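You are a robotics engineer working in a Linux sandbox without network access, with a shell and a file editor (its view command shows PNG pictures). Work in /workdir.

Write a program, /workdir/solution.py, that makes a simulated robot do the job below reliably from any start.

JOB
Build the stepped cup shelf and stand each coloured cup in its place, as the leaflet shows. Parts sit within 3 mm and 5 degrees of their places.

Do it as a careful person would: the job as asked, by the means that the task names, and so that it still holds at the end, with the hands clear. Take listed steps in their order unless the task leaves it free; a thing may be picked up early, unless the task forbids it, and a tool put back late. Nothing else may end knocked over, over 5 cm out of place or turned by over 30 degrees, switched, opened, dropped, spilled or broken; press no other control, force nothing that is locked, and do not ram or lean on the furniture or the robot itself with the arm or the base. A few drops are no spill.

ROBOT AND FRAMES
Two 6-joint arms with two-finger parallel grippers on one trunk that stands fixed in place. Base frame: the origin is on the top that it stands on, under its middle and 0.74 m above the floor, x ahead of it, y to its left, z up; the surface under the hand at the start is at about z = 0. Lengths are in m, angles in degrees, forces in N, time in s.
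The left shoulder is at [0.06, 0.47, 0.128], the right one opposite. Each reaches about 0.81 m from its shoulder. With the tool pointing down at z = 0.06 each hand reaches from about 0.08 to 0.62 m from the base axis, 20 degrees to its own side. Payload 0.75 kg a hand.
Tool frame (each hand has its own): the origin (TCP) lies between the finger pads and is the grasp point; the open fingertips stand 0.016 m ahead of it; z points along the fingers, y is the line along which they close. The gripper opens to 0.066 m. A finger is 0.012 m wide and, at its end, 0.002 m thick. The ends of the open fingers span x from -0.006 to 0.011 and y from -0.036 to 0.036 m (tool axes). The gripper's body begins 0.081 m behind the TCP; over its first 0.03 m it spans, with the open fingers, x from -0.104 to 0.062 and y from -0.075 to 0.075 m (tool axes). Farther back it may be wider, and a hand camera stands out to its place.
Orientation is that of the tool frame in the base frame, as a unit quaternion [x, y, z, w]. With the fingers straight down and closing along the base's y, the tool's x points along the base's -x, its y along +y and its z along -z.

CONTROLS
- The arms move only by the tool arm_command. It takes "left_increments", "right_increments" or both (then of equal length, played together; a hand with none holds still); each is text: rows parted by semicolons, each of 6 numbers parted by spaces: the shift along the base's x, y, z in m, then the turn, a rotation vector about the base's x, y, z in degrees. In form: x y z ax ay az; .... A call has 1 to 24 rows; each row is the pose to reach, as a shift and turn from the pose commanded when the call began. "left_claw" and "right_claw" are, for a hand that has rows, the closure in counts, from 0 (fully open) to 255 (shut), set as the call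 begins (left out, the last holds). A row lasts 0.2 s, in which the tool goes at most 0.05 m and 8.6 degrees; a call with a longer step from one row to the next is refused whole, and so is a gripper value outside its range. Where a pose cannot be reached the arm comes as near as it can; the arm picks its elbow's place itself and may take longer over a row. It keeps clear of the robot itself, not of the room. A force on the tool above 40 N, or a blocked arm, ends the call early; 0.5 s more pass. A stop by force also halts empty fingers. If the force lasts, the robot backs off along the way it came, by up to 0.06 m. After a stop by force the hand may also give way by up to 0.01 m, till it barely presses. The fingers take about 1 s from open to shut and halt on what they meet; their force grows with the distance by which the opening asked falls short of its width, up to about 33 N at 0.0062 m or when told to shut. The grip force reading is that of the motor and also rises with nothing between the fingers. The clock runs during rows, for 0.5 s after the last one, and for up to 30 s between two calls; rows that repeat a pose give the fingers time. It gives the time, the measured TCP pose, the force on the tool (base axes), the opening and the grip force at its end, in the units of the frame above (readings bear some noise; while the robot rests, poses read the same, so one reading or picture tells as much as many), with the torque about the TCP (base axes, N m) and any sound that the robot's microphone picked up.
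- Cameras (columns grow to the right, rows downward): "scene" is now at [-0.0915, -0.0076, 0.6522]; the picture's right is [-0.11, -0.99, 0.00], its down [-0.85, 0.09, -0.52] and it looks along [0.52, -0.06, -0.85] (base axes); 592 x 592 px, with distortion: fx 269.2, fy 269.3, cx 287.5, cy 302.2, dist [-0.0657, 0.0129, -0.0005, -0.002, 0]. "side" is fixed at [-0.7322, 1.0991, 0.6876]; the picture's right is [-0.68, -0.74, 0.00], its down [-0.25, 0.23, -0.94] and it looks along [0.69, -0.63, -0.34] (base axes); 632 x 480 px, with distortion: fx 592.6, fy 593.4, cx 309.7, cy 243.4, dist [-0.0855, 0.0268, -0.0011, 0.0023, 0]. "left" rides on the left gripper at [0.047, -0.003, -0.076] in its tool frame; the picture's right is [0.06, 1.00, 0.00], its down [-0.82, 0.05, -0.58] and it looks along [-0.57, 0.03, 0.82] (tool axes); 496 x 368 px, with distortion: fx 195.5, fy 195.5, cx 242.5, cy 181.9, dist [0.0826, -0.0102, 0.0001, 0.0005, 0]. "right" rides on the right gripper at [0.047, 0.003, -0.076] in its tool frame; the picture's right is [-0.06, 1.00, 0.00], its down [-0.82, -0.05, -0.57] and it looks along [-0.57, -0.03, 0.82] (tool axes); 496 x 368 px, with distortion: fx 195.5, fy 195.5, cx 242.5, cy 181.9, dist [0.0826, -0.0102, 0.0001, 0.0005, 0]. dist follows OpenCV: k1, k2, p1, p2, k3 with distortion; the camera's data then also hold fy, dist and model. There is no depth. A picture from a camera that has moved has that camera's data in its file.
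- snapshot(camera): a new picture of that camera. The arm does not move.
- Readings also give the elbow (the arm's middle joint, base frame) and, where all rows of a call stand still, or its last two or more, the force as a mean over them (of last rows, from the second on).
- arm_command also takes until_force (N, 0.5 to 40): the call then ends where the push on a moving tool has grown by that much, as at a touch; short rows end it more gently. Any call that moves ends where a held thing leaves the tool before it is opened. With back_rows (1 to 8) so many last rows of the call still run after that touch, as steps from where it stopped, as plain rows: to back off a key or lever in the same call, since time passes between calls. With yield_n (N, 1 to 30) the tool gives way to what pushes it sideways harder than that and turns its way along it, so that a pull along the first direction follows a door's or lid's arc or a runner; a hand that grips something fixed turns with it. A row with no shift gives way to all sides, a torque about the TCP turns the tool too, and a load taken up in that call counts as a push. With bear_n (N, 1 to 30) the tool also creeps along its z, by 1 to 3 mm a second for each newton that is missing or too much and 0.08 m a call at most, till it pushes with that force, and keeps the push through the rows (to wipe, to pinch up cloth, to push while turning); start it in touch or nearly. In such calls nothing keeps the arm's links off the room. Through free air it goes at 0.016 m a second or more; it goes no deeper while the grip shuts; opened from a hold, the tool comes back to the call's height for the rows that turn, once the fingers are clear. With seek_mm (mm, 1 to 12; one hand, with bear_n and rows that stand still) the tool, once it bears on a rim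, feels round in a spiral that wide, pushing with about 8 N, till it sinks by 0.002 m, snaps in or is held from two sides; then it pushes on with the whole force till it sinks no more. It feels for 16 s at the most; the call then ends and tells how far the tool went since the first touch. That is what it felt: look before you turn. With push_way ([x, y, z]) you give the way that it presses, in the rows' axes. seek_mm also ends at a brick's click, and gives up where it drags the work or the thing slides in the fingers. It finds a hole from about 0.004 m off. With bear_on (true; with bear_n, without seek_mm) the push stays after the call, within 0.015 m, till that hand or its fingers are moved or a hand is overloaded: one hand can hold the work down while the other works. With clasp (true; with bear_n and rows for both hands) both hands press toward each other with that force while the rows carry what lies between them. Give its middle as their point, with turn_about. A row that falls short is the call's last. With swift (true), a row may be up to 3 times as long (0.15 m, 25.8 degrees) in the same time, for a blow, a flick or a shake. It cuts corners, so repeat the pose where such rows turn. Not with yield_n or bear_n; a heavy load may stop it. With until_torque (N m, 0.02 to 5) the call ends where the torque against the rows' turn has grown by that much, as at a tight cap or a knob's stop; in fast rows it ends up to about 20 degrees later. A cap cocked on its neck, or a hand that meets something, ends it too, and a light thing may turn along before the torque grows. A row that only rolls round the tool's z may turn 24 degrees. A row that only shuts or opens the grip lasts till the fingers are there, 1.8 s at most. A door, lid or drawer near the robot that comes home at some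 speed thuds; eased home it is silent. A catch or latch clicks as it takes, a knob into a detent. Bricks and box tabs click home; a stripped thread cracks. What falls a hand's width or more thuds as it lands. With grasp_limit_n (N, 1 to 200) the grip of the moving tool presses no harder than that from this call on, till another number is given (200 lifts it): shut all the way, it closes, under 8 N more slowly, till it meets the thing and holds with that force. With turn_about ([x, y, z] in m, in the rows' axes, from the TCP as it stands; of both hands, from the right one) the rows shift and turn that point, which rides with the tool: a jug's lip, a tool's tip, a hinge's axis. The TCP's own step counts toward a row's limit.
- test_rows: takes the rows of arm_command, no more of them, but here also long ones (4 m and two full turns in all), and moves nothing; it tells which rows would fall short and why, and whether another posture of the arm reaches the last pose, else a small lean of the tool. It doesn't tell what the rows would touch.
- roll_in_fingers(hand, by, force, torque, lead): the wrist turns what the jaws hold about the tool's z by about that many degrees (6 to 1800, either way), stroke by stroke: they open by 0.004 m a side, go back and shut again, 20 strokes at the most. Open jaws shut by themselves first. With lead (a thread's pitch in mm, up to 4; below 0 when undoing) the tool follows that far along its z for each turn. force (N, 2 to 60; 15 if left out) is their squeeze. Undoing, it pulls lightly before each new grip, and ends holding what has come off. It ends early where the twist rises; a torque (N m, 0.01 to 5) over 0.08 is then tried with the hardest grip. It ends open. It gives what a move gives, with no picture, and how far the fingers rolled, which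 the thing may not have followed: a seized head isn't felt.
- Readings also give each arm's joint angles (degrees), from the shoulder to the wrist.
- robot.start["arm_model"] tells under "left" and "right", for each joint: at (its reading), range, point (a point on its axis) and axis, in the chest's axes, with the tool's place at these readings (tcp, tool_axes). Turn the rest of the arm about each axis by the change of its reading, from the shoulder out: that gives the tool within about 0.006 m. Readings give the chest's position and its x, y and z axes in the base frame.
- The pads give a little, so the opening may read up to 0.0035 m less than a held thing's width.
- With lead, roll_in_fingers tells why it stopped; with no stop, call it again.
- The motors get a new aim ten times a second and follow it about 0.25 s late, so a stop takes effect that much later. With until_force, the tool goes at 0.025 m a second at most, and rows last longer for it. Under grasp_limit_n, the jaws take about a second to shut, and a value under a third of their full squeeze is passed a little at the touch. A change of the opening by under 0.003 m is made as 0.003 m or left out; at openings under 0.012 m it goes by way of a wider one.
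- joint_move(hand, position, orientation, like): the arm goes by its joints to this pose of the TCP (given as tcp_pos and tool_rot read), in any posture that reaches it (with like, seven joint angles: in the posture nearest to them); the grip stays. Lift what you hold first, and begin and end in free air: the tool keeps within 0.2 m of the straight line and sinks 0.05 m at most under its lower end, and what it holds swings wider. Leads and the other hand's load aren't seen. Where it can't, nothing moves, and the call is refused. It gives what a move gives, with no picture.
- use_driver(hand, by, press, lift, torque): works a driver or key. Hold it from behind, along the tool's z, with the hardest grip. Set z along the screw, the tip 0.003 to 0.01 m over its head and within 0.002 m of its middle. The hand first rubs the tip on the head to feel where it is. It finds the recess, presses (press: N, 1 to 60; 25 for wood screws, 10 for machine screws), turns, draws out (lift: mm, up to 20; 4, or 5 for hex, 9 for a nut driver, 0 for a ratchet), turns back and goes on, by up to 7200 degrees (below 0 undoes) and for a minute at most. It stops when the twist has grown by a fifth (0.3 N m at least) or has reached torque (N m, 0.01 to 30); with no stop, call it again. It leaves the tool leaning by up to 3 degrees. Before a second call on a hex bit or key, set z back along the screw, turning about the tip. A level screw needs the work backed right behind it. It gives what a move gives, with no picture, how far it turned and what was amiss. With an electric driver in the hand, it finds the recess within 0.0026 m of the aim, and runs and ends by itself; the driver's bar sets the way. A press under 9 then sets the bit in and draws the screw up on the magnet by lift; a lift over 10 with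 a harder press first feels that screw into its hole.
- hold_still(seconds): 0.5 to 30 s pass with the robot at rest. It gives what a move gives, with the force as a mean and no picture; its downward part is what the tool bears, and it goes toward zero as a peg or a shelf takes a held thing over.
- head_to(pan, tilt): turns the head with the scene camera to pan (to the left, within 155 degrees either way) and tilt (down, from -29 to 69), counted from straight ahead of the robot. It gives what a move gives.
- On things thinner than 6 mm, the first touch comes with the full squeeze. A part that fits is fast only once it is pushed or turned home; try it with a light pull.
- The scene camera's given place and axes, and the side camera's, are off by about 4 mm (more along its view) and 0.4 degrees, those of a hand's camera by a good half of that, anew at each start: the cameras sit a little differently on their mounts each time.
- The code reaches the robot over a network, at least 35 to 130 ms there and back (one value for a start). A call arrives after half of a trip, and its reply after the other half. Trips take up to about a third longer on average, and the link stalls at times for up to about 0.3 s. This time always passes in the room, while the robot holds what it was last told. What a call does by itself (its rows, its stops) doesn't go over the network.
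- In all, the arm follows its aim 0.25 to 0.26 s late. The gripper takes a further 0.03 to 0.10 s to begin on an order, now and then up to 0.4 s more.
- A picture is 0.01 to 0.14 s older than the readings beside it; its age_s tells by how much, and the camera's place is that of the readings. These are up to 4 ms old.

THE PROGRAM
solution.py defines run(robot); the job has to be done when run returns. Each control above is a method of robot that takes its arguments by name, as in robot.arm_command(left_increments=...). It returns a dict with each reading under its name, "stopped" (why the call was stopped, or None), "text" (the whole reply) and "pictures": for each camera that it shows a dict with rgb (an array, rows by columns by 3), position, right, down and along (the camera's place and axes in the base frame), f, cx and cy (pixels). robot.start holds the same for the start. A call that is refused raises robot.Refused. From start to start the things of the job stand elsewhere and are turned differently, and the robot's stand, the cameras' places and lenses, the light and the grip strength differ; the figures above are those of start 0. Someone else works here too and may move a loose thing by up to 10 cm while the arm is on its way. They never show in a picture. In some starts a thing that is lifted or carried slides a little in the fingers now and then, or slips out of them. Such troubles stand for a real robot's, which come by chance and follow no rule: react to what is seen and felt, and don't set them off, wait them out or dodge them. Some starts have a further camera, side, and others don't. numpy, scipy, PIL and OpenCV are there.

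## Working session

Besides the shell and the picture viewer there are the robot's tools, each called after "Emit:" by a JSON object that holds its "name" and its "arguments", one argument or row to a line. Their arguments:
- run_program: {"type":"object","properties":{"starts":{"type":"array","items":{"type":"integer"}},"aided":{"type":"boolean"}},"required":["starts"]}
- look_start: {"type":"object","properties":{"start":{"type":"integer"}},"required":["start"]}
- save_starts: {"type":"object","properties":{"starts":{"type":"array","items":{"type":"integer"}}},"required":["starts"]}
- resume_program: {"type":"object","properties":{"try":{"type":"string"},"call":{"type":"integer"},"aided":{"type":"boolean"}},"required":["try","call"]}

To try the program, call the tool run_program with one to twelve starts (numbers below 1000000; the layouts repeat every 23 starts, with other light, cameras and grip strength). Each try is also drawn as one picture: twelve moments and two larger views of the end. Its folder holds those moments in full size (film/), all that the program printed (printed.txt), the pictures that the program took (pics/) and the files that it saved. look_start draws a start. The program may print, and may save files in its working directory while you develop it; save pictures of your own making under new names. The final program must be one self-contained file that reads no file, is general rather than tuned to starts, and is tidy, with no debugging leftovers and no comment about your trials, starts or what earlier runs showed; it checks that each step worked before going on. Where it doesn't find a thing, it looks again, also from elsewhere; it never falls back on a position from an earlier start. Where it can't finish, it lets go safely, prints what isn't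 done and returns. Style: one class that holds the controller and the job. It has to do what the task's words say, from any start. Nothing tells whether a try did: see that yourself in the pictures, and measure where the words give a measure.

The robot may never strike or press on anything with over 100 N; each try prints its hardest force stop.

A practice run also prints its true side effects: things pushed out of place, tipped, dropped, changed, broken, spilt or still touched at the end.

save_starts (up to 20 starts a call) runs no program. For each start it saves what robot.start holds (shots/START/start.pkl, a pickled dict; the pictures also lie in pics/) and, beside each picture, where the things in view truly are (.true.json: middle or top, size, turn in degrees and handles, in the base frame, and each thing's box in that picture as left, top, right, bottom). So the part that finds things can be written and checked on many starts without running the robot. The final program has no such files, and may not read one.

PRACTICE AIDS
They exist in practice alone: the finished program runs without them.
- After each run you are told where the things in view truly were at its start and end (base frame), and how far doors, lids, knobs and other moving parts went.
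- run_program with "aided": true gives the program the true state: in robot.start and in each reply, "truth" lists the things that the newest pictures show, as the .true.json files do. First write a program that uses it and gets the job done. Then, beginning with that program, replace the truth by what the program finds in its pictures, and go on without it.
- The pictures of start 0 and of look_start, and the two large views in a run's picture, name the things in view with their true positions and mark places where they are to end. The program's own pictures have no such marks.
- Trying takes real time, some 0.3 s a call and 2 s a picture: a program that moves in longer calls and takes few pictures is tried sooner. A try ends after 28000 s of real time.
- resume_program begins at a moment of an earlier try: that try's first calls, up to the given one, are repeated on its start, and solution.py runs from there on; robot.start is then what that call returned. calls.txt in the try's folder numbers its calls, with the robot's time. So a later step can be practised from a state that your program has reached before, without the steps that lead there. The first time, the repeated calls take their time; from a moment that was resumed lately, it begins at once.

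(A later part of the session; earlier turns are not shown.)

```bash
cd /workdir && cat src/e_arm.py
```

```text
    # ------------------------------------------------------------------ the arms

    def make_arm(self, name, side):
        arm = Record(name=name, shoulder=pose(60, 470 * side, 128), offsets=np.zeros(12), bias=np.zeros(6),
                     shifts=[], held=None, grip=None, taken=None, spot=None, setbacks=0, adrift=False)
        self.heed(arm, self.robot.start)
        arm.mount = inv(self.frames(arm, arm.joints)[-1]) @ self.make_view(self.robot.start["pictures"][name]).eye
        self.guess_command(arm)
        return arm

    @staticmethod
    def frames(arm, joints):
        frames = [arm.shoulder]
        for (link, axis), angle in zip(LINKS, joints):
            frames.append(frames[-1] @ pose(*link, *np.eye(3)[axis] * angle))
        return frames[1:]

    @staticmethod
    def inverse(arm, tool):
        """The joint angles for a pose; out of reach, the elbow's angle leaves its range."""
        wrist = tool[:3, 3] - LINKS[5][0][2] * tool[:3, 2] - arm.shoulder[:3, 3]
        (ahead, _, rise), lower = LINKS[2][0], LINKS[3][0][2] + LINKS[4][0][2]
        upper, skew = np.hypot(ahead, rise), np.arctan2(ahead, rise)
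        bend = np.arccos(np.clip((wrist @ wrist - upper ** 2 - lower ** 2) / (2 * upper * lower), -1, 1))
        lean = np.arctan2(norm(wrist[:2]), wrist[2]) - np.arctan2(lower * np.sin(bend), upper + lower * np.cos(bend))
        waist, shoulder, elbow = np.degrees([np.arctan2(wrist[1], wrist[0]), lean - skew, bend + skew])
        rest = (pose(rz=waist) @ pose(ry=shoulder + elbow)).T @ tool
        return np.r_[waist, shoulder, elbow, np.degrees([np.arctan2(rest[1, 2], rest[0, 2]),
                                                         np.arccos(np.clip(rest[2, 2], -1, 1)),
                                                         np.arctan2(rest[2, 1], -rest[2, 0])])]

    def sag(self, arm, joints):
        """How far the soft joints give under the arm's weight."""
        frames = self.frames(arm, joints)
        moment = 0.4 * np.cross(frames[5][:3, 2], (0, 0, -1))
        upper, lower = np.sin(np.radians([joints[1] + 11, joints[1] + joints[2]]))
        wrist = moment @ frames[3][:3, 2], moment @ frames[4][:3, 1]
        return np.array([0, 1.2 * upper + 0.6 * lower, 0.5 * lower, *wrist, 0])

    def guess_command(self, arm):
        arm.command = self.frames(arm, arm.joints - self.sag(arm, arm.joints))[-1]

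    def tool(self, arm, offsets=None):
        """Where the tool truly is, as far as the pictures have told."""
        offsets = arm.offsets if offsets is None else offsets
        return self.frames(arm, arm.joints + offsets[:6])[-1] @ pose(*offsets[6:])

    def solve(self, arm, tool):
        """What the joints read when the tool truly has this pose."""
        return self.inverse(arm, tool @ pose(*-arm.offsets[6:])) - arm.offsets[:6]

    def heed(self, arm, reply):
        read = pose(*np.multiply(reply[arm.name + "_tcp_pos"], 1000))
        read[:3, :3] = Rotation.from_quat(reply[arm.name + "_tool_rot"]).as_matrix()
        arm.joints, arm.width = self.inverse(arm, read), reply[arm.name + "_width"] * 1000
        if arm.held:
            arm.held.pose = self.tool(arm) @ arm.grip

    @staticmethod
    def rows(arm, poses):
        """The argument that commands the poses, one to a row; a turn may grow beyond half a circle."""
        rows, before = [], np.zeros(3)
        for aim in poses:
            turn = numbers(aim @ inv(arm.command))[3:]
            before = turn * (1 - 360 / norm(turn)) if norm(turn - before) > 200 else turn
            rows.append(" ".join(f"{number:.5f}" for number in (*(aim - arm.command)[:3, 3] / 1000, *before)))
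        return {arm.name + "_increments": "; ".join(rows)}

    def send(self, arm, poses, **options):
        for first in range(0, len(poses), 24):
            batch = poses[first:first + 24]
            reply = self.robot.arm_command(**self.rows(arm, batch), **options)
            self.heed(arm, reply)
            arm.command = batch[-1]
            if reply["stopped"] or "out of reach" in reply["text"]:
                self.guess_command(arm)
                arm.adrift = True
                raise RuntimeError(f"the {arm.name} arm has stopped short: {reply['stopped'] or 'out of reach'}")

    def drive(self, arm, path):
        """Runs the arm through joint readings till it rests, commanding as much more as weight and friction take."""
        poses, push, path = [arm.command], np.zeros(6), np.clip(path, *JOINT_RANGE)
        for before, joints in zip([arm.joints, *path], path):
            push = np.clip(push + 4 * (joints - before), -FRICTION, FRICTION)
            aim = self.frames(arm, joints - self.sag(arm, joints) + arm.bias + push)[-1]
            poses += between(poses[-1], aim, 45, 8)
        self.send(arm, poses[1:] + poses[-1:] * DWELL)
        if norm((self.frames(arm, arm.joints)[-1] - self.frames(arm, path[-1])[-1])[:3, 3]) > 28:
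            arm.adrift = True
            raise RuntimeError(f"the {arm.name} arm is held up")

    def follow(self, arm, stops, step=15):
        """Moves the tool on straight lines through the poses."""
        stops = [self.tool(arm), *stops]
        self.drive(arm, [self.solve(arm, tool) for a, b in zip(stops, stops[1:]) for tool in between(a, b, step, 4)])

    def miss(self, arm, target):
        """How far what the hand holds, or else the fingertips, are from where the target pose puts them."""
        points = moved(arm.grip, self.shapes[arm.held.kind].points) if arm.held else grid((0,), (-30, 30), (16,))
        error = moved(self.tool(arm), points) - moved(target, points)
        return norm(error[:, :2], axis=1).max(), error[:, 2].mean()

    def settle(self, arm, target, tolerance, depth=2.0):
        """Moves through free air to the pose, and again while the readings are too far off, sideways or in height."""
        blocked = 0
        for attempt in range(10):
            self.follow(arm, [target])
            aside, above = self.miss(arm, target)
            if max(aside / tolerance, abs(above) / depth) < 1 + 0.25 * max(attempt - 4, 0):
                return
            blocked = blocked + 1 if above > 5 else 0
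            if blocked > 2:
                break
            if blocked < 2:
                arm.bias = np.clip(arm.bias + 0.3 * np.clip(self.solve(arm, target) - arm.joints, -1, 1), -1, 1)
        if blocked or aside > 4:
            raise RuntimeError(f"the {arm.name} hand does not get to its place")

    def claw(self, arm, opening, force=200):
        self.send(arm, [arm.command], grasp_limit_n=force, **{arm.name + "_claw": round(255 * (1 - opening / OPENING))})

    # ------------------------------------------------------------------ keeping clear

    def obstacles(self, parts):
        """The planes of all the parts' solids, the table and the walls, and where each solid's planes begin."""
        solids = [planes @ inv(part.pose) for part in parts for planes in self.shapes[part.kind].solids]
        solids += [np.array([[-x, -y, 0, 10 - offset]]) for x, y, offset in self.walls] + [np.array([[0, 0, 1, 20]])]
        return np.vstack(solids), np.cumsum([0] + [len(planes) for planes in solids[:-1]])

    @staticmethod
    def gaps(points, obstacles):
        """How far the points stay from each solid."""
        planes, starts = obstacles
        return np.maximum.reduceat(planes[:, :3] @ points.T + planes[:, 3:], starts).min(1)

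    def hand_points(self, opening, kind=None, grip=None):
        """Points all over the gripper and what it holds, in the tool's frame."""
        fingers = [grid((low, high), side * (opening / 2 + np.array([0, thick])), (z,))
                   for low, high, thick, z in FINGER_BODY for side in (1, -1)]
        load = [moved(grip, self.shapes[kind].points[::14])] if kind else []
        return np.vstack([*fingers, *load, GRIPPER_BODY])

    def clearance(self, arm, joints, points, obstacles):
        frames = self.frames(arm, joints + arm.offsets[:6])
        return self.gaps(np.vstack([moved(frames[5], points), moved(frames[3], FOREARM)]), obstacles).min()

    def slack(self, joints):
        return min((joints - JOINT_RANGE[0]).min(), (JOINT_RANGE[1] - joints).min())

    def ease(self, arm, tool, points, obstacles, lifts=(0, HOVER)):
        """How well the tool takes a pose and rises from it: 1 with ease, 0 with no margin, below TIGHT not at all."""
        postures = [self.solve(arm, pose(z=lift) @ tool) for lift in lifts]
        ease = min(1, *(self.slack(joints) / 15 for joints in postures))
        if ease > TIGHT:
            ease = min(ease, *((self.clearance(arm, joints, points, obstacles) - 2) / 15 for joints in postures))
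        if ease > TIGHT and not self.permitted(arm, tool, 7):
            return min(ease, 0) if self.permitted(arm, tool, 1) else -1
        return ease

    def raised(self, arm, tool, height):
        """The joints for the pose lifted to a height, and drawn toward the shoulder as far as that takes."""
        tool = pose(z=max(height - tool[2, 3], 0)) @ tool
        inward = (arm.shoulder - tool)[:2, 3]
        for _ in range(40):
            if self.solve(arm, tool)[2] > JOINT_RANGE[0, 2]:
                break
            tool = pose(*inward * 0.015) @ tool
        return np.clip(self.solve(arm, tool), *JOINT_RANGE)

    def way(self, arm, target, height):
        """The joint readings on the way to a pose: up to a height, across and down."""
        stops = [arm.joints, self.raised(arm, self.tool(arm), height), self.raised(arm, target, height),
                 self.solve(arm, target)]
        path = [joints for a, b in zip(stops, stops[1:])
                for joints in np.linspace(a, b, 2 + int(norm((b - a) / (3, 3, 3.3, 5, 5, 5))))[1:]]
        return path[:-1] + [(path[-2] + path[-1]) / 2, path[-1]]

    def permitted(self, arm, tool, margin):
        """Whether the robot lets the tool come this near to its own shoulder, and nearer by the margin."""
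        inward, key = (arm.shoulder - tool)[:2, 3], (arm.name, margin, *self.solve(arm, tool).round())
        if norm(inward) < 225 and key not in self.permits:
            path = np.array(self.way(arm, pose(*margin * inward / norm(inward)) @ tool, 200))
            poses = [self.frames(arm, joints)[-1] for joints in path[np.linspace(0, len(path) - 1, 24).astype(int)]]
            answer = self.robot.test_rows(**self.rows(arm, poses))["text"]
            self.permits[key] = "robot's body" not in answer and "no clear posture" not in answer
        return self.permits.get(key, True)

    def travel(self, arm, target, lowest=100):
        """Brings the tool to a pose, over the height at which it keeps clearest of everything."""
        if arm.adrift:
            self.take_bearings(arm)
        if not np.allclose(target, self.parking(arm)):
            self.park(self.arms[arm is self.arms[0]])
        points = self.hand_points(arm.width, arm.held and arm.held.kind, arm.grip)
        obstacles, ways = self.obstacles(self.without(arm.held)), []
        for height in range(lowest, 400, 35):
            path = self.way(arm, target, height)
            room = np.array([self.clearance(arm, joints, points, obstacles) for joints in path])
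            ways.append(((np.maximum(30 - room, 0) ** 3).sum() / 100 + len(path), path))
            if room.min() > 30:
                break
        self.drive(arm, min(ways, key=lambda way: way[0])[1])

    def take_bearings(self, arm):
        """After a stop the commanded pose is known only roughly; a move by the joints, out in the open, sets it."""
        arm.adrift = False
        self.park(arm)
        self.heed(arm, self.robot.joint_move(hand=arm.name, position=(arm.command[:3, 3] / 1000).tolist(),
                                             orientation=Rotation.from_matrix(arm.command[:3, :3]).as_quat().tolist(),
                                             like=np.insert(arm.joints, 2, 0).tolist()))

    @staticmethod
    def parking(arm):
        return pose(PARKING[0], PARKING[1] * np.sign(arm.shoulder[1, 3]), PARKING[2], ry=180)

    def parked(self, arm):
        return norm((self.tool(arm) - self.parking(arm))[:3, 3]) < 30

    def park(self, arm):
        """Takes the arm out of the other's way and out of the head camera's view."""
        if not self.parked(arm):
            self.travel(arm, self.parking(arm), 100 if self.table is not None else 300)

    # ------------------------------------------------------------------ the hand cameras

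    def hand_view(self, arm):
        """A picture from the hand, with the fingers masked; it tells how the camera and a held part sit."""
        view = self.make_view(self.robot.snapshot(camera=arm.name)["pictures"][arm.name])
        tool = self.tool(arm)
        if arm.width > OPENING - 0.5 and len(arm.shifts) < 3:
            view.eye = tool @ arm.mount
            result = self.refit(view, [Record(kind="fingers", pose=tool)], (2.5, 2.5, 2.5, 0, 0, 0), frame=tool)
            if result.match > 0.45:
                arm.shifts.append(numbers(inv(result.places[0]) @ tool)[:3])
        view.eye = tool @ pose(*np.median(arm.shifts or [(0, 0, 0)], 0)) @ arm.mount
        if arm.held:
            self.see_grip(arm, view)
        for piece, side in product(FINGER_SHADE, (1, -1)):
            self.cover(view, view.free, moved(tool, np.add(piece, (0, arm.width / 2, 0)) * (1, side, 1)))
        return view

    def register(self, arm, view):
        """Sets the camera's pose by the shelf, and learns the arm's offsets from that as a Kalman filter does."""
        def shift(x, y, turn):
            return pose(x, y) @ self.plinth.pose @ pose(rz=turn) @ inv(self.plinth.pose)

        shelf, tool, own = self.those("built"), self.tool(arm), np.arange(12) + 12 * (arm is self.arms[1])
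        effect = np.zeros((6, 27))
        effect[:, own] = np.transpose([numbers(inv(self.tool(arm, arm.offsets + unit)) @ tool) for unit in np.eye(12)])
        effect[:, 24:] = np.transpose([numbers(inv(tool) @ shift(*unit) @ tool) for unit in np.eye(3)])
        root = np.linalg.cholesky(effect @ self.covariance @ effect.T + np.diag(LEEWAY) ** 2)
        result = self.fit(view, shelf, tool, root)
        if result.count < 40 or result.match < 0.25:
            return False
        self.covariance[own, own] += np.square(ARM_DRIFT)
        self.doubt_shelf(0.1)
        effect = inv(root) @ effect
        news, evidence = result.certainty - 0.99 * np.eye(6), result.certainty @ result.state
        # If the picture differs too much from what was expected, the shelf has been nudged.
        if evidence @ inv(news + news @ effect @ self.covariance @ effect.T @ news) @ evidence > 40:
            self.doubt_shelf(2)
        self.covariance = inv(inv(self.covariance) + effect.T @ news @ effect)
        change, camera = self.covariance @ effect.T @ evidence, inv(tool) @ view.eye
        for each, offsets in zip(self.arms, change[:24].reshape(2, 12)):
            each.offsets += offsets
        motion = shift(*change[24:])
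        for part in shelf:
            part.pose = motion @ part.pose
        view.eye = self.tool(arm) @ camera
        return True

    def doubt_shelf(self, shift):
        """Allows for the shelf having shifted by about so much."""
        self.covariance[24:, 24:] += np.diag((shift, shift, shift / 3.5)) ** 2

    def see_grip(self, arm, view):
        """Measures how the held part sits in the fingers, in which it may have turned or slid down."""
        tool, part, best = self.tool(arm), arm.held, 0.17
        believed, doubt = tool @ arm.grip, np.array((4, 0.8, 5, 1, 1.5 if part.kind in CUPS else 4, 1))
        for drop, scale in ((0, 1), (0, 2.5), (8, 1.5), (16, 1.5), (24, 1.5)):
            model = Record(kind=part.kind, pose=pose(z=-drop) @ believed)
            result = self.refit(view, [model], doubt * scale, [part], tool @ pose(z=8))
            if result.match > best + 0.08:
                best, arm.grip = result.match, inv(tool) @ result.places[0]
            if best > 0.45:
                break
        part.pose = tool @ arm.grip

    def lose_shelf(self):
        """Has the shelf looked for, unless that has just been done."""
        if not self.shelf_sure:
            self.shelf_lost = True
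            raise RuntimeError("the shelf is not where it was")

    def look(self, arm, focus=None):
        """Takes a picture from the hand and brings what is held, the shelf and the loose things nearby up to date.

        The part in focus is left to the caller, but for the plinth: that has to be seen.
        """
        view = self.hand_view(arm)
        near = self.site is not None and not self.shelf_lost and norm((self.plinth.pose - view.eye)[:2, 3]) < 380
        view.shelf_seen = (focus is self.plinth or near) and self.register(arm, view)
        if focus is self.plinth and not view.shelf_seen:
            self.lose_shelf()
        if arm.held:
            arm.held.pose = self.tool(arm) @ arm.grip
        for group in [self.those("racked"), *([part] for part in self.those("loose"))]:
            if any(norm((part.pose - view.eye)[:3, 3]) < 330 for part in group) and group[0] is not focus:
                result = self.refit(view, group, (6, 6, 1.5, 0.7, 0.7, 2))
                if result.count > 25 and result.match > 0.35:
                    for part, place in zip(group, result.places):
                        part.pose = place
        return view
```

```bash
cd /workdir && cat src/f_plan.py src/z_run.py; cat mk.py
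```

```text
    # ------------------------------------------------------------------ planning

    @staticmethod
    def seat(step):
        """Where the step's part belongs, in the plinth's frame."""
        kind, x, tier = STEPS[step]
        return pose(x, 0, 12 + TIER * tier + (28 if kind == "upright" else -6 if kind in BOARDS else 15.3))

    @staticmethod
    def grasps(kind, shifts):
        """Poses of the tool in a part's frame, closing across its width, each with its lean and its shift."""
        height = 2 if kind in CUPS else 4.5 if kind in BOARDS else 8
        leans, rolls = range(-30 if kind in BOARDS else 0, 41, 10), (0, 180) if kind in ("long", "medium") else (0,)
        return [(lean, shift, pose(shift, 0, height, rz=roll) @ pose(ry=180 - lean) @ pose(-2.5, 0, -8))
                for lean, roll, shift in product(leans, rolls, shifts)]

    def best_turn(self, arm, kind, place, grasp, obstacles, near=None):
        """Of the turns that leave the part as it is, the one that suits the arm best, and its ease.

        Among turns that suit about as well, the one nearest to these joint angles is taken.
        """
        turns = range(0, 360, 15) if kind in CUPS else (0,) if kind in ("long", "medium") else (0, 180)
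        points, options, best = self.hand_points(OPENING), [], (-np.inf, -np.inf, 0)
        for turn in turns:
            joints = self.solve(arm, place @ pose(rz=turn) @ grasp)
            options.append((self.slack(joints) / 15, 0 if near is None else norm(joints - near) / 1500, turn))
        for slack, detour, turn in sorted(options, reverse=True):
            if min(slack, 1) - detour > best[0]:
                ease = self.ease(arm, place @ pose(rz=turn) @ grasp, points, obstacles)
                best = max(best, (ease - detour, ease, turn), key=lambda entry: entry[0])
        return best[1:]

    def plan(self, part, start, goal, others, shifts=(0,)):
        """The best way to carry a part between two poses among the other parts, or None.

        A hand that leans far sees little of what lies under it, and a grasp that has failed is avoided.
        """
        obstacles, plans = self.obstacles(others), []
        for arm, (lean, shift, grasp) in product(self.arms, self.grasps(part.kind, shifts)):
            taking, turn = self.best_turn(arm, part.kind, start, grasp, obstacles)
            putting = taking > 0 and self.best_turn(arm, part.kind, goal, grasp, obstacles)[0]
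            cost = np.exp(-3 * taking) + np.exp(-3 * putting) + 0.003 * abs(lean - 10) + 0.012 * max(lean - 15, 0)
            cost += (shift / 110) ** 2 + 0.12 * part.failures.count((arm.name, lean))
            if putting > 0:
                plans.append(Record(arm=arm, part=part, grasp=grasp, turn=turn, lean=lean, cost=cost))
        return min(plans, key=lambda plan: plan.cost, default=None)

    def plan_later(self, part, start):
        """The way to carry a part to its seat when its turn has come and the shelf has grown."""
        shelf = [Record(kind=STEPS[step][0], pose=self.site @ self.seat(step)) for step in range(part.step)]
        others = [other for other in self.without(part) if other.state == "fixed"
                  or other.state != "built" and (other.step or len(STEPS) - 4) > part.step]
        plinth = Record(kind="plinth", pose=self.site)
        return self.plan(part, start, self.site @ self.seat(part.step), [plinth, *shelf, *others])

    def plan_aside(self, part, reserved, limit):
        """The way to a bare spot, clear of the reserved plinth poses, from which building in costs under the limit."""
        half = BOARDS[part.kind][0] / 2 - 20 if part.kind in BOARDS else 0
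        shifts = {side * shift for side in (1, -1) for shift in (0, half // 2, LEVERS.get(part.kind, 0))}
        if not self.plan(part, part.pose, part.pose, self.without(part), shifts):
            return None
        free = cv2.dilate(np.uint8(self.bare | self.clutter), np.ones((7, 7))) & ~self.clutter
        for other in self.without(part) + [Record(kind="plinth", pose=place) for place in reserved]:
            for piece in self.shapes[other.kind].pieces:
                cv2.fillConvexPoly(free, cv2.convexHull(cells(moved(other.pose, piece)).round().astype(np.int32)), 0)
        room = cv2.distanceTransform(np.pad(free, 1), cv2.DIST_L2, 5)[1:-1, 1:-1] * CELL
        spots = grid(range(-20, 620, 20), range(-700, 580, 20), range(0, 360, 15) if half else (0,))
        reach = norm(np.abs(spots[:, :2]) - self.arms[0].shoulder[:2, 3], axis=1)
        spots = spots[(reach > 250) & (reach < 610)]
        along = np.c_[np.cos(np.radians(spots[:, 2])), np.sin(np.radians(spots[:, 2]))]
        axis = spots[:, None, :2] + along[:, None] * np.linspace(-half, half, 9)[:, None]
        margin = map_coordinates(room, cells(axis).T[::-1], order=1).min(0)
        cost = norm(spots[:, :2] - part.pose[:2, 3], axis=1) + 5 * np.maximum(65 - margin, 0)
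        cost += 0.5 * norm(spots[:, :2] - self.site[:2, 3], axis=1) + 30 * (1 - along @ part.pose[:2, 0]) * (half > 0)
        cost[margin < (46 if half else 42)] = np.inf
        best = None
        for _ in range(30):
            if np.isinf(cost.min()):
                break
            x, y, turn = spots[cost.argmin()]
            cost[(norm(spots[:, :2] - (x, y), axis=1) < 45) & (along @ along[cost.argmin()] > 0.7)] = np.inf
            spot = pose(x, y, self.shapes[part.kind].height / 2, rz=turn)
            later = self.plan_later(part, spot)
            plan = later and later.cost < limit and self.plan(part, part.pose, spot, self.without(part), shifts)
            if plan and (best is None or plan.cost + later.cost < best[0]):
                best = plan.cost + later.cost, plan, spot
            if plan and later.cost < (0.4 if part.kind in CUPS else 0.3):
                break
        return best and best[1:]

    @staticmethod
    def trail(aims, end):
        """The poses that the plinth takes when one end is led through these; the other follows much like a trailer."""
        path, lead = [aims[0]], pose(PINCH * end)
        for aim in aims[1:]:
            ahead, aside, *_, turn = numbers(inv(path[-1] @ lead) @ aim @ lead)
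            limits = np.degrees((end * aside + STEER * abs(ahead) * np.array([-1, 1])) / (2 * PINCH))
            path.append(path[-1] @ lead @ pose(ahead, aside, rz=np.clip(turn, *limits)) @ inv(lead))
        return path

    def plan_slide(self):
        """The plinth's ways to where both arms reach, each with the end that leads and the loose parts in the way.

        They differ in the pace of the shifts and the turn, and in whether they bow away from the robot.
        """
        start, others, ways = self.plinth.pose, self.without(self.plinth), []
        obstacles = [self.obstacles([other]) for other in others]
        footprint = grid(np.linspace(-155, 155, 13), np.linspace(-52, 52, 5), (-4, 10))

        def gaps(points):
            for other, each in zip(others, obstacles):
                shape, distance = self.shapes[other.kind], norm(points - other.pose[:3, 3], axis=1)
                near = points[distance <= max(shape.radius + 20, distance.min())]
                yield self.gaps(near, each)[:len(shape.solids)].min()

        wanted = np.minimum(np.array([*gaps(moved(start, footprint))]) - 2, 14)
        paces = [powers for powers in product((1, 2.5, 7), repeat=3) if 1 in powers]
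        shares = np.linspace(0, 1, 100)[:, None]
        for x, side, powers, bow, end in product(SITE_X, (1, -1), paces, (0, 40), (1, -1)):
            change = np.array([x, SITE_Y + 10 * side, 90 * side]) - (*start[:2, 3], heading(start))
            change[2] = (change[2] + 180) % 360 - 180
            curve = change * shares ** powers + np.sin(np.pi * shares) * (bow, 0, 0)
            length = np.cumsum(norm(np.diff(curve, axis=0, prepend=0) * (1, 1, 2.5), axis=1))
            stops = curve[np.searchsorted(length, np.linspace(0, 1, 13) * length[-1])]
            aims = [pose(dx, dy) @ start @ pose(rz=turn) for dx, dy, turn in stops]
            path = self.trail(aims, end)
            # What the trailing end still lacks is left to another stroke, which needs room too.
            sweep = path + between(path[-1], aims[-1], 25, 5)
            points = np.vstack([moved(place, footprint) for place in sweep])
            met = [(other, short) for other, short in zip(others, wanted - [*gaps(points)]) if short > 0]
            touched = self.sample(np.uint8(self.clutter), cells(points)[None])
            left = [norm(moved(place - aims[-1], grid((-PINCH, PINCH), (0,), (0,))), axis=1).sum() for place in path]
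            cost = (norm(change[:2]) + bow) / 150 + abs(change[2]) / 60 + 0.3 * touched.sum() + np.log(max(powers)) / 6
            cost += sum((1 if other.kind in CUPS else 2.5) if other.state == "loose" else 1 + short
                        for other, short in met)
            ways.append(Record(cost=cost + left[-1] / 120, end=end, path=path, sweep=sweep, left=left, arm=None,
                               blocking=[other for other, _ in met if other.state == "loose"]))
        return ways

    def plan_stroke(self, way):
        """Gives a way the arm and the pinch that follow it farthest, and tells whether that is any headway."""
        obstacles, points, strokes = self.obstacles(self.without(self.plinth, *way.blocking)), self.hand_points(20), []
        for arm, roll, lean in product(self.arms, (90, -90), (0, 15, -15)):
            pinch = pose(PINCH * way.end, 0, 5.5, rz=roll) @ pose(ry=180 - lean) @ pose(-3, 0, -16)
            eases, before = [], self.solve(arm, way.path[0] @ pinch)
            for place in way.path:
                ease, joints = self.ease(arm, place @ pinch, points, obstacles), self.solve(arm, place @ pinch)
                if ease < 0.15 or np.abs(joints - before).max() > 60:
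                    break
                eases, before = eases + [ease], joints
            strokes.append((len(eases) + min(eases, default=0) - abs(lean) / 15, arm, pinch, max(len(eases), 1)))
        _, way.arm, way.pinch, count = max(strokes, key=lambda stroke: stroke[0])
        way.path, way.cost = way.path[:count], way.cost + (way.left[count - 1] - way.left[-1]) / 120
        return way.left[count - 1] < way.left[0] - 20



def run(robot):
    ShelfBuilder(robot).work()
import sys,glob,base64,zlib,re
import dev
src=open('core.py').read()
if sys.argv[1:2]==['final']:
    src+=open('src/z_run.py').read()
else:
    res='None'
    if len(sys.argv)>2:
        d=glob.glob(f'runs/{sys.argv[1]}*')[0]; n=int(sys.argv[2])
        res=repr((n,base64.b64encode(zlib.compress(open(f'{d}/s{n:04d}.pkl','rb').read())).decode()))
    src+=open('src/z_dbg.py').read()+f'\nRESUME = {res}\n'
open('solution.py','w').write(src)
```

```bash
cd /workdir && cat src/g_job.py
```

```text
    # ------------------------------------------------------------------ handling parts

    def find_part(self, part, *views):
        """Looks for a part that is not where it was: in the pictures at hand, then from one place after another."""
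        views = chain(views, self.overviews())
        if part.state == "racked":
            group, place = self.those("racked"), inv(part.pose) @ self.rack.pose
            self.find(group, [pose(z=8) @ inv(self.rack.pose) @ each.pose for each in group], views)
            self.rack.pose = part.pose @ place
        else:
            rest = pose(z=6, ry=90) if part.kind == "upright" else pose(z=self.shapes[part.kind].height / 2)
            self.find([part], [rest], views)

    def inspect(self, arm, part):
        """Measures a part from close by, and returns by how much it has shifted and turned."""
        def tried(kind, place, doubt):
            return self.measure(view, Record(kind=kind, pose=place), doubt, [part])

        def best_along(kind, place):
            fits = [tried(kind, place @ pose(x), (4, 4, 4, 3, 3, 2)) for x in range(-110, 111, 10)]
            return max(fits, key=lambda fit: fit.score)

        before, view = part.pose, self.look(arm, part if part.state == "loose" else None)
        doubt = ((2, 2, 1, 2, 2, 2) if part.state == "racked" else (8, 8, 5, 4, 4, 3) if part.kind in BOARDS
                 else (8, 8, 3, 1, 1, 0))
        result = tried(part.kind, part.pose, doubt)
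        for offset in ring(14, 0, 6):
            if result.match < 0.4:
                other = tried(part.kind, pose(*offset) @ part.pose, (7, 7, *doubt[2:]))
                result = other if other.match > max(result.match + 0.08, 0.3) else result
        if part.kind in BOARDS and result.match > 0.25:
            # The long edges and some of the slots also match if the board lies far along from there, or is another.
            other = best_along(part.kind, result.places[0])
            result = other if other.score > 1.05 * result.score else result
            for twin in (twin for twin in self.those("loose") if {twin.kind, part.kind} == {"long", "medium"}):
                other = best_along(twin.kind, result.places[0])
                if other.score > 1.08 * result.score and other.match > 0.35:
                    part.pose, twin.pose = twin.pose, other.places[0]
                    raise RuntimeError("the long and the medium board have been taken for each other")
        if result.match < 0.25:
            self.find_part(part, view)
            raise RuntimeError(f"the {part.kind} part has moved")
        part.pose = result.places[0]
        change = numbers(inv(before) @ part.pose)
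        return norm(change[:3]), norm(change[3:])

    def pick(self, plan):
        """Comes down over the part till a look shows it where the fingers are aimed, then grips and lifts it."""
        arm, part, grasp, close = plan.arm, plan.part, plan.grasp, False
        part.pose = part.pose @ pose(rz=plan.turn)
        self.travel(arm, part.pose @ pose(z=HOVER) @ grasp)
        for _ in range(6):
            shift, turn = self.inspect(arm, part)
            ease = self.ease(arm, part.pose @ grasp, self.hand_points(OPENING), self.obstacles(self.without(part)))
            if turn > 20 or shift > 40 or ease < TIGHT:
                raise RuntimeError(f"the {part.kind} part lies otherwise than planned")
            if close and shift < 3 and turn < 3:
                break
            rise, close = pose(z=14 * close) @ self.tool(arm), shift < 10 and turn < 5
            if close:
                self.settle(arm, part.pose @ pose(z=36) @ grasp, 1.3)
            else:
                self.follow(arm, [rise, part.pose @ pose(z=HOVER) @ grasp])
        else:
            raise RuntimeError(f"the {part.kind} part is not seen clearly")
        self.follow(arm, [part.pose @ grasp], 12)
        if self.miss(arm, part.pose @ grasp)[1] > 4.5:
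            raise RuntimeError(f"a finger came down on something beside the {part.kind} part")
        self.claw(arm, 0, CUP_GRIP if part.kind in CUPS else 200)
        if abs(arm.width - (39 if part.kind in CUPS else 57)) > 4:
            raise RuntimeError(f"the fingers have missed the {part.kind} part")
        arm.taken = self.tool(arm)
        slid = numbers(inv(arm.taken) @ part.pose @ grasp)
        arm.held, arm.grip, part.state = part, pose(slid[0], 0, slid[2], ry=slid[4]) @ inv(grasp), "held"
        part.origin = arm.taken @ arm.grip
        self.follow(arm, [pose(z=HOVER) @ arm.taken], 12)

    def release(self, arm):
        """Opens the hand and lifts it clear."""
        if arm.held:
            arm.held.state, arm.held = "loose", None
        self.claw(arm, OPENING)
        self.follow(arm, [pose(z=HOVER) @ self.tool(arm)], 12)

    def take_back(self, arm):
        """Lets go of the held part where it was taken, with the hand turned as it was then."""
        tool = pose(*(arm.held.origin - arm.taken @ arm.grip)[:3, 3]) @ arm.taken
        self.travel(arm, pose(z=HOVER) @ tool)
        self.follow(arm, [pose(z=3) @ tool], 6)
        arm.held.pose = arm.held.origin
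        self.release(arm)

    def put(self, arm):
        """Sets the held part down on the spot that the arm is bound for or, if there is none, in its seat."""
        part, spot, obstacles = arm.held, arm.spot, self.obstacles(self.without(arm.held))
        joined = part.kind not in CUPS if spot is None else part.kind == "upright" and abs(spot[2, 2]) > 0.9

        def goal():
            return self.plinth.pose @ self.seat(part.step) if spot is None else spot

        def tool(lift, x=0, y=0, spin=0):
            return pose(z=lift) @ goal() @ pose(x, y, rz=spin + turn) @ inv(arm.grip)

        def feasible(*place):
            return self.ease(arm, tool(*place), self.hand_points(OPENING), obstacles, (0,)) > TIGHT

        def look_from(*place):
            self.follow(arm, [tool(*place)])
            seen = self.look(arm).shelf_seen
            if arm.width < 30:
                raise RuntimeError(f"the {part.kind} part has slipped out")
            if spot is not part.origin and not feasible(0):
                arm.spot = part.origin
                raise RuntimeError(f"the {part.kind} part has turned too far in the fingers")
            return seen

        def take_aim(again):
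            seen = look_from(42)
            if spot is not None:
                return
            # A board hides what lies under it. Where the head leaves a doubt, the hand looks from both sides.
            if part.kind in BOARDS and not again and self.head_sees_shelf():
                seen = True
            elif part.kind in BOARDS:
                seen += sum(look_from(42, 0, y) for y in (75, -75) if feasible(42, 0, y))
            if not seen:
                self.lose_shelf()
            if part.kind in BOARDS:
                self.follow(arm, [tool(28)])
            else:
                look_from(20 if joined else 9)

        def height():
            return self.miss(arm, tool(0))[1]

        _, turn = self.best_turn(arm, part.kind, goal(), inv(arm.grip), obstacles, arm.joints)
        self.travel(arm, tool(46))
        for again, offer in enumerate(OFFERS):
            take_aim(again)
            if not joined:
                # On the table the fingertips would catch as they open if the hand came too low.
                lift, aside, depth = (1.5, 0.6, 1.3) if spot is None else (3, 2, 2.3)
                self.settle(arm, tool(lift), aside, depth)
                return self.let_go(arm)
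            # The first push is a light one, so that a tenon that misses its slot does no harm.
            self.settle(arm, tool(15.5, *offer), 0.8)
            self.follow(arm, [tool(3, *offer)], 4)
            if height() < 9:
                self.follow(arm, [tool(-2.5, *offer)], 4)
            if height() < 4:
                return self.let_go(arm)
            self.doubt_shelf(0.4)
        arm.spot = part.origin
        raise RuntimeError(f"the {part.kind} part does not go home")

    def let_go(self, arm):
        """Releases a part that has been set down; in its seat it counts as built in if it is seen to sit there."""
        part = arm.held
        self.release(arm)
        if arm.spot is not None:
            return
        doubt = (2, 2, 2, 1, 1, 0) if part.kind in CUPS else (2, 2, 3, 2, 2, 2)
        for shift in ((0, 0, 0), (0, 40, 25), (0, -80, 0)):
            if any(shift):
                self.follow(arm, [pose(*self.plinth.pose[:3, :3] @ shift) @ self.tool(arm)])
            result = self.refit(self.look(arm, part), [part], doubt)
            if result.match > 0.25:
                break
        else:
            return self.find_part(part)
        part.pose, seat = result.places[0], self.plinth.pose @ self.seat(part.step)
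        error, tilt = (part.pose - seat)[:3, 3], norm(part.pose[:2, 2])
        part.seatings += 1
        allowed = min(1.1 + 0.3 * part.seatings, 2.3) if part.kind in CUPS else 4
        if norm(error[:2]) < allowed and -6 < error[2] < 5 - tilt * self.shapes[part.kind].radius and tilt < 0.07:
            part.pose, part.state = seat, "built"

    def carry(self, plan, spot=None):
        plan.arm.spot, plan.arm.setbacks = spot, 0
        plan.part.failures.append((plan.arm.name, plan.lean))
        self.pick(plan)
        self.put(plan.arm)
        plan.part.failures.pop()

    def put_aside(self, part, reserved, limit=np.inf):
        """Moves a part to a better spot on the table, and tells whether there was one."""
        found = self.plan_aside(part, reserved, limit)
        if found:
            self.carry(*found)
        return bool(found)

    def choose(self, step):
        """The way to do a step, with whichever of the like parts is easy to get at; failing that, room is made."""
        kind, seat, best = STEPS[step][0], self.plinth.pose @ self.seat(step), None
        choice = [part for part in self.those("loose", "racked") if part.kind == kind]
        choice = [part for part in choice if norm((part.pose - seat)[:3, 3]) < 40] or choice
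        choice.sort(key=lambda part: (part.state != "loose", len(part.failures) // 2, part.step != step,
                                      norm((part.pose - self.plinth.pose)[:2, 3])))
        for plan in filter(None, (self.plan(part, part.pose, seat, self.without(part)) for part in choice)):
            best = min(best or plan, plan, key=lambda plan: plan.cost)
            if plan.cost < 0.6:
                break
        if best:
            for part in choice:
                part.step = best.part.step if part.step == step else part.step
            best.part.step = step
            return best
        apart = sorted(((norm((part.pose - choice[0].pose)[:2, 3]), part) for part in self.those("loose")
                        if part.kind != "upright"), key=lambda entry: entry[0])
        if not any(self.put_aside(part, [self.site]) for distance, part in apart[:3] if distance < 170):
            raise RuntimeError(f"neither hand gets at the {kind} part")

    def build_in(self, step):
        """Tells whether the step is done; if it is not, carries its part to the seat."""
        if any(part.step == step for part in self.those("built")):
            return True
        plan = self.choose(step)
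        if not plan:
            return False
        kind, seat = plan.part.kind, self.plinth.pose @ self.seat(step)
        if kind in BOARDS:
            # With the hand still empty, a look from where the board is to go tells how the arm errs there.
            _, turn = self.best_turn(plan.arm, kind, seat, plan.grasp, self.obstacles(self.parts))
            self.travel(plan.arm, seat @ pose(z=35, rz=turn) @ plan.grasp)
            self.look(plan.arm, self.plinth)
        self.carry(plan)
        return False

    # ------------------------------------------------------------------ the plinth

    def hover_over_shelf(self, arm, distance, lean, roll):
        toward = (self.plinth.pose - arm.shoulder)[:2, 3]
        top = max(part.pose[2, 3] for part in self.those("built"))
        tool = pose(*self.plinth.pose[:2, 3], 0.7 * top, rz=np.degrees(np.arctan2(toward[1], toward[0])))
        tool = tool @ pose(ry=180 - lean - max(norm(toward) - 600, 0) / 12) @ pose(rz=roll)
        tool = tool @ pose(*-arm.mount[:3, 3] - distance * SIGHT)
        self.travel(arm, self.frames(arm, self.raised(arm, tool, 0) + arm.offsets[:6])[-1], 205)

    def calibrate(self, arm):
        """Looks at the plinth from several sides, which tells how far the arm's readings are off."""
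        for viewpoint in VIEWPOINTS:
            self.hover_over_shelf(arm, *viewpoint)
            view = self.look(arm, self.plinth)
        if self.measure(view, self.plinth, (1, 1, 1, 0.3, 0.3, 0.3)).places[0][:2, 0] @ self.plinth.pose[:2, 0] < 0:
            self.plinth.pose = self.plinth.pose @ pose(rz=180)
        return True

    def find_shelf(self):
        """Finds the shelf anew after it has shifted: near where it was, or else anywhere."""
        arm = min(self.arms, key=lambda arm: (bool(arm.held), norm((self.tool(arm) - self.plinth.pose)[:2, 3])))
        self.doubt_shelf(5)
        self.hover_over_shelf(arm, *VIEWPOINTS[0])
        if not self.register(arm, self.hand_view(arm)):
            shelf, before = sorted(self.those("built"), key=lambda part: part.pose[2, 3]), self.plinth.pose
            rests = [pose(z=12) @ inv(before) @ part.pose for part in shelf]
            self.find(shelf, rests, self.overviews())
            base = upright_at(self.plinth.pose, 0) @ pose(rz=180 * (self.plinth.pose[:2, 0] @ before[:2, 0] < 0))
            for part, rest in zip(shelf, rests):
                part.pose = base @ rest
            self.hover_over_shelf(arm, *VIEWPOINTS[0])
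            self.look(arm, self.plinth)
        self.shelf_lost, self.shelf_sure = False, True

    def slide_plinth(self):
        """Tells whether both arms reach the plinth; if not, clears a part out of its way or pulls at one end."""
        (x, y), side = self.plinth.pose[:2, 3], self.plinth.pose[1, 0]
        if SITE_X[0] - 20 < x < SITE_X[-1] + 25 and abs(y - SITE_Y - 10 * side) < 28 and abs(side) > 0.975:
            self.site = self.plinth.pose
            return True
        ways = self.plan_slide()
        while ways:
            way, *ways = sorted(ways, key=lambda way: way.cost)
            self.site = way.sweep[-1]
            if not way.arm:
                ways += [way] if self.plan_stroke(way) else []
            elif not way.blocking:
                self.drag(way.arm, way.pinch, way.path)
                return False
            elif self.put_aside(way.blocking[0], way.sweep):
                return False
        raise RuntimeError("the plinth cannot be moved within reach of both hands")

    def drag(self, arm, pinch, path):
        """Pinches the plinth between its end and the end slot, and draws it along the path."""
        self.travel(arm, pose(z=35) @ self.plinth.pose @ pinch)
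        self.look(arm, self.plinth)
        self.claw(arm, 19.5)
        self.settle(arm, pose(z=13) @ self.plinth.pose @ pinch, 0.9)
        self.follow(arm, [self.plinth.pose @ pinch], 6)
        if self.miss(arm, self.plinth.pose @ pinch)[1] > 3.5:
            raise RuntimeError("the finger has missed the plinth's slot")
        self.claw(arm, 0)
        self.shelf_lost = True
        self.follow(arm, [place @ pinch for place in path[1:]], 10)
        self.follow(arm, [self.tool(arm)])
        self.plinth.pose = upright_at(self.tool(arm) @ inv(pinch), 12)
        self.claw(arm, arm.width + 3.5)
        self.recover()

    def make_room(self):
        """Moves a part that the grown shelf would keep the hands from; tells whether there is none."""
        self.site = self.plinth.pose
        for part in (part for part in self.those("loose") if part.kind != "upright"):
            plan = self.plan_later(part, part.pose)
            cost = plan.cost if plan else np.inf
            if cost > (0.5 if part.kind in CUPS else 0.4) and self.put_aside(part, [self.site], cost - 0.12):
                return False
        return True

    # ------------------------------------------------------------------ the job

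    def recover(self):
        """Gets the hands clear, finds what has been lost, and puts down what is still held."""
        for arm in self.arms:
            part = arm.held
            if part and arm.width < 30:
                fallen = norm((part.pose - part.origin)[:2, 3]) > 25
                self.release(arm)
                part.pose = part.origin
                if fallen:
                    self.find_part(part)
            elif not self.parked(arm):
                if not part and arm.width > 30:
                    self.claw(arm, OPENING)
                self.follow(arm, [pose(z=40) @ self.tool(arm)], 8)
                if not part:
                    self.claw(arm, OPENING)
        if self.shelf_lost:
            self.find_shelf()
        for arm in self.arms:
            if arm.held:
                arm.setbacks += 1
                if arm.setbacks > 2:
                    if arm.spot is not None:
                        self.clutter |= np.hypot(MAP_X - arm.spot[0, 3], MAP_Y - arm.spot[1, 3]) < 10
                    arm.spot = arm.held.origin
                if arm.spot is arm.held.origin and (arm.held.kind != "upright" or arm.setbacks > 4):
                    self.take_back(arm)
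                else:
                    self.put(arm)

    def persist(self, attempt, *arguments, tries=12):
        """Repeats an attempt till it tells that it is done, and recovers from whatever goes wrong in it."""
        for _ in range(tries):
            try:
                self.shelf_sure = False
                if self.trouble:
                    self.recover()
                self.trouble = None
                if attempt(*arguments):
                    return
            except self.mishaps as error:
                self.trouble = error
        raise RuntimeError(self.trouble or "it takes too many tries")

    def assign(self):
        """Gives each cup and board its step; of the white cups the one nearer the shelf goes first."""
        for part in sorted(self.those("loose"), key=lambda part: norm(part.pose[:2, 3] - (SITE_X[1], SITE_Y))):
            taken = [other.step for other in self.parts]
            part.step = next(step for step, (kind, _, _) in enumerate(STEPS) if kind == part.kind and step not in taken)

    def build(self):
        self.survey()
        self.assign()
        for arm in self.arms[::-1]:
            self.persist(self.calibrate, arm)
        self.persist(self.slide_plinth, tries=24)
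        for step, (kind, _, _) in enumerate(STEPS):
            if step == 0 or kind in ("long", "medium"):
                with suppress(RuntimeError):
                    self.persist(self.make_room, tries=8)
            self.persist(self.build_in, step)

    def work(self):
        """Does as much of the job as can be done, takes the hands clear, and tells what is left."""
        try:
            self.build()
        except self.mishaps as error:
            print(f"Cannot go on: {error}.")
        for arm in self.arms * 3:
            with suppress(*self.mishaps):
                if arm.held:
                    self.take_back(arm)
                self.park(arm)
        done = [part.step for part in self.those("built")]
        left = [f"{step + 1} ({kind})" for step, (kind, _, _) in enumerate(STEPS) if step not in done]
        print(f"Steps not done: {', '.join(left)}" if left else "The shelf is built, with the cups in their places.")
```

```bash
cd /workdir && python3 mk.py final && awk 'length>120' solution.py | wc -l && wc -l solution.py && python3 -m pyflakes solution.py 2>&1 | head; cp solution.py final_046.py; cp -r src src_046; python3 t92.py 045 2>&1 | tail -25; tail -3 /tmp/o0.txt /tmp/o1.txt; cat t77.py | head -60
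```

```text
0
1444 solution.py
python3.13: No module named pyflakes
long 6 pushes [0 6] centre look saw shelf 0 looks [0 6]
medium 6 pushes [0 5 1] centre look saw shelf 0 looks [0 6]
short 6 pushes [0 6] centre look saw shelf 5 looks [0 6]
from dev import *
# start: plinth x y yaw; wood x y z ...; cups x y z ...
D={161:("198 44 -85","209 -66 120 210 -88 52 195 73 52 198 43 86 186 175 52 197 51 188 190 131 188 198 43 154 200 23 120 188 153 120","191 124 39 194 92 243 193 88 107 205 -21 107 204 -21 175"),
162:("202 30 -91","201 -80 120 200 -102 52 202 60 52 202 30 86 204 162 52 203 38 188 204 118 188 203 29 154 202 10 120 204 140 120","203 112 39 201 -21 39 202 75 107 201 -35 107 201 -35 175"),
163:("214 27 -86","221 -83 120 223 -105 52 212 57 52 214 27 86 204 159 52 213 34 188 207 114 188 213 26 154 215 7 120 206 136 120","208 108 39 216 -24 39 210 72 107 218 -38 107 218 -38 175"),
164:("213 37 -86","206 124 188 214 16 120 221 -95 52 213 36 86 204 168 52 211 44 188 220 -74 120 212 36 154 205 146 120 211 66 52","208 117 39 209 84 243 210 81 107 218 -28 107 217 -29 175"),
165:("180 30 -82","184 10 120 199 -101 52 176 59 52 181 30 86 162 160 52 179 37 188 168 117 188 181 29 154 197 -79 120 165 138 120","169 111 39 188 -21 39 175 74 107 190 -33 107 189 -35 175"),
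166:("181 47 90","181 66 120 182 179 52 181 17 52 181 46 86 180 -85 52 181 38 188 181 -42 188 181 46 154 181 156 120 181 -64 120","180 -34 39 181 -2 243 180 1 107 181 111 107 182 111 175"),
167:("198 30 -91","196 -80 120 196 -102 52 199 60 52 198 30 86 201 162 52 199 38 188 201 118 188 199 30 154 198 10 120 200 140 120","200 112 39 200 78 243 199 75 107 197 -36 107 199 -35 175"),
168:("199 30 -90","199 -81 120 199 -102 52 200 60 52 200 29 86 200 162 52 200 37 188 201 118 188 200 29 154 200 10 120 201 140 120","200 112 39 200 78 243 200 75 107 200 -36 107 200 -34 175"),
169:("204 47 88","201 -42 188 204 66 120 203 17 52 204 46 86 200 -85 52 203 38 188 207 156 120 204 46 154 200 -64 120 208 179 52","202 -34 39 202 -2 243 203 1 107 206 113 107 206 111 175"),
170:("194 29 -88","198 -81 120 188 139 120 192 59 52 193 29 86 188 161 52 192 36 188 189 117 188 193 29 154 194 9 120 199 -103 52","191 110 39 195 -22 39 191 73 107 197 -36 107 195 -36 175"),
171:("187 27 -89","190 -84 120 190 -106 52 186 56 52 187 26 86 184 158 52 187 34 188 185 114 188 187 26 154 188 6 120 184 136 120","185 108 39 188 -25 39 186 72 107 189 -40 107 189 -40 175"),
174:("180 30 -84","170 117 188 181 10 120 193 -101 52 179 30 86 167 161 52 178 38 188 190 -80 120 179 30 154 168 139 120 177 60 52","171 111 39 184 -21 39 175 74 107 186 -36 107 186 -34 175")}
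def report(D):
    S=np.array([ShelfBuilder.seat(i)[:3,3] for i in range(17)])
    for s,(p,w,c) in D.items():
        p,w,c=(np.array(x.split(),float) for x in (p,w,c))
        def E(P,X): return np.array([norm(moved(inv(P),x)-S,axis=1).min() for x in X.reshape(-1,3)])
        P=min((pose(p[0],p[1],12,rz=p[2]+a) for a in np.arange(-.5,.51,.1)),key=lambda P:(E(P,w)**2).sum())
        print(s,'wood %.1f cups %.1f'%(E(P,w).max(),E(P,c).max()))
if __name__=='__main__': report(D)tail: option used in invalid context -- 3
```

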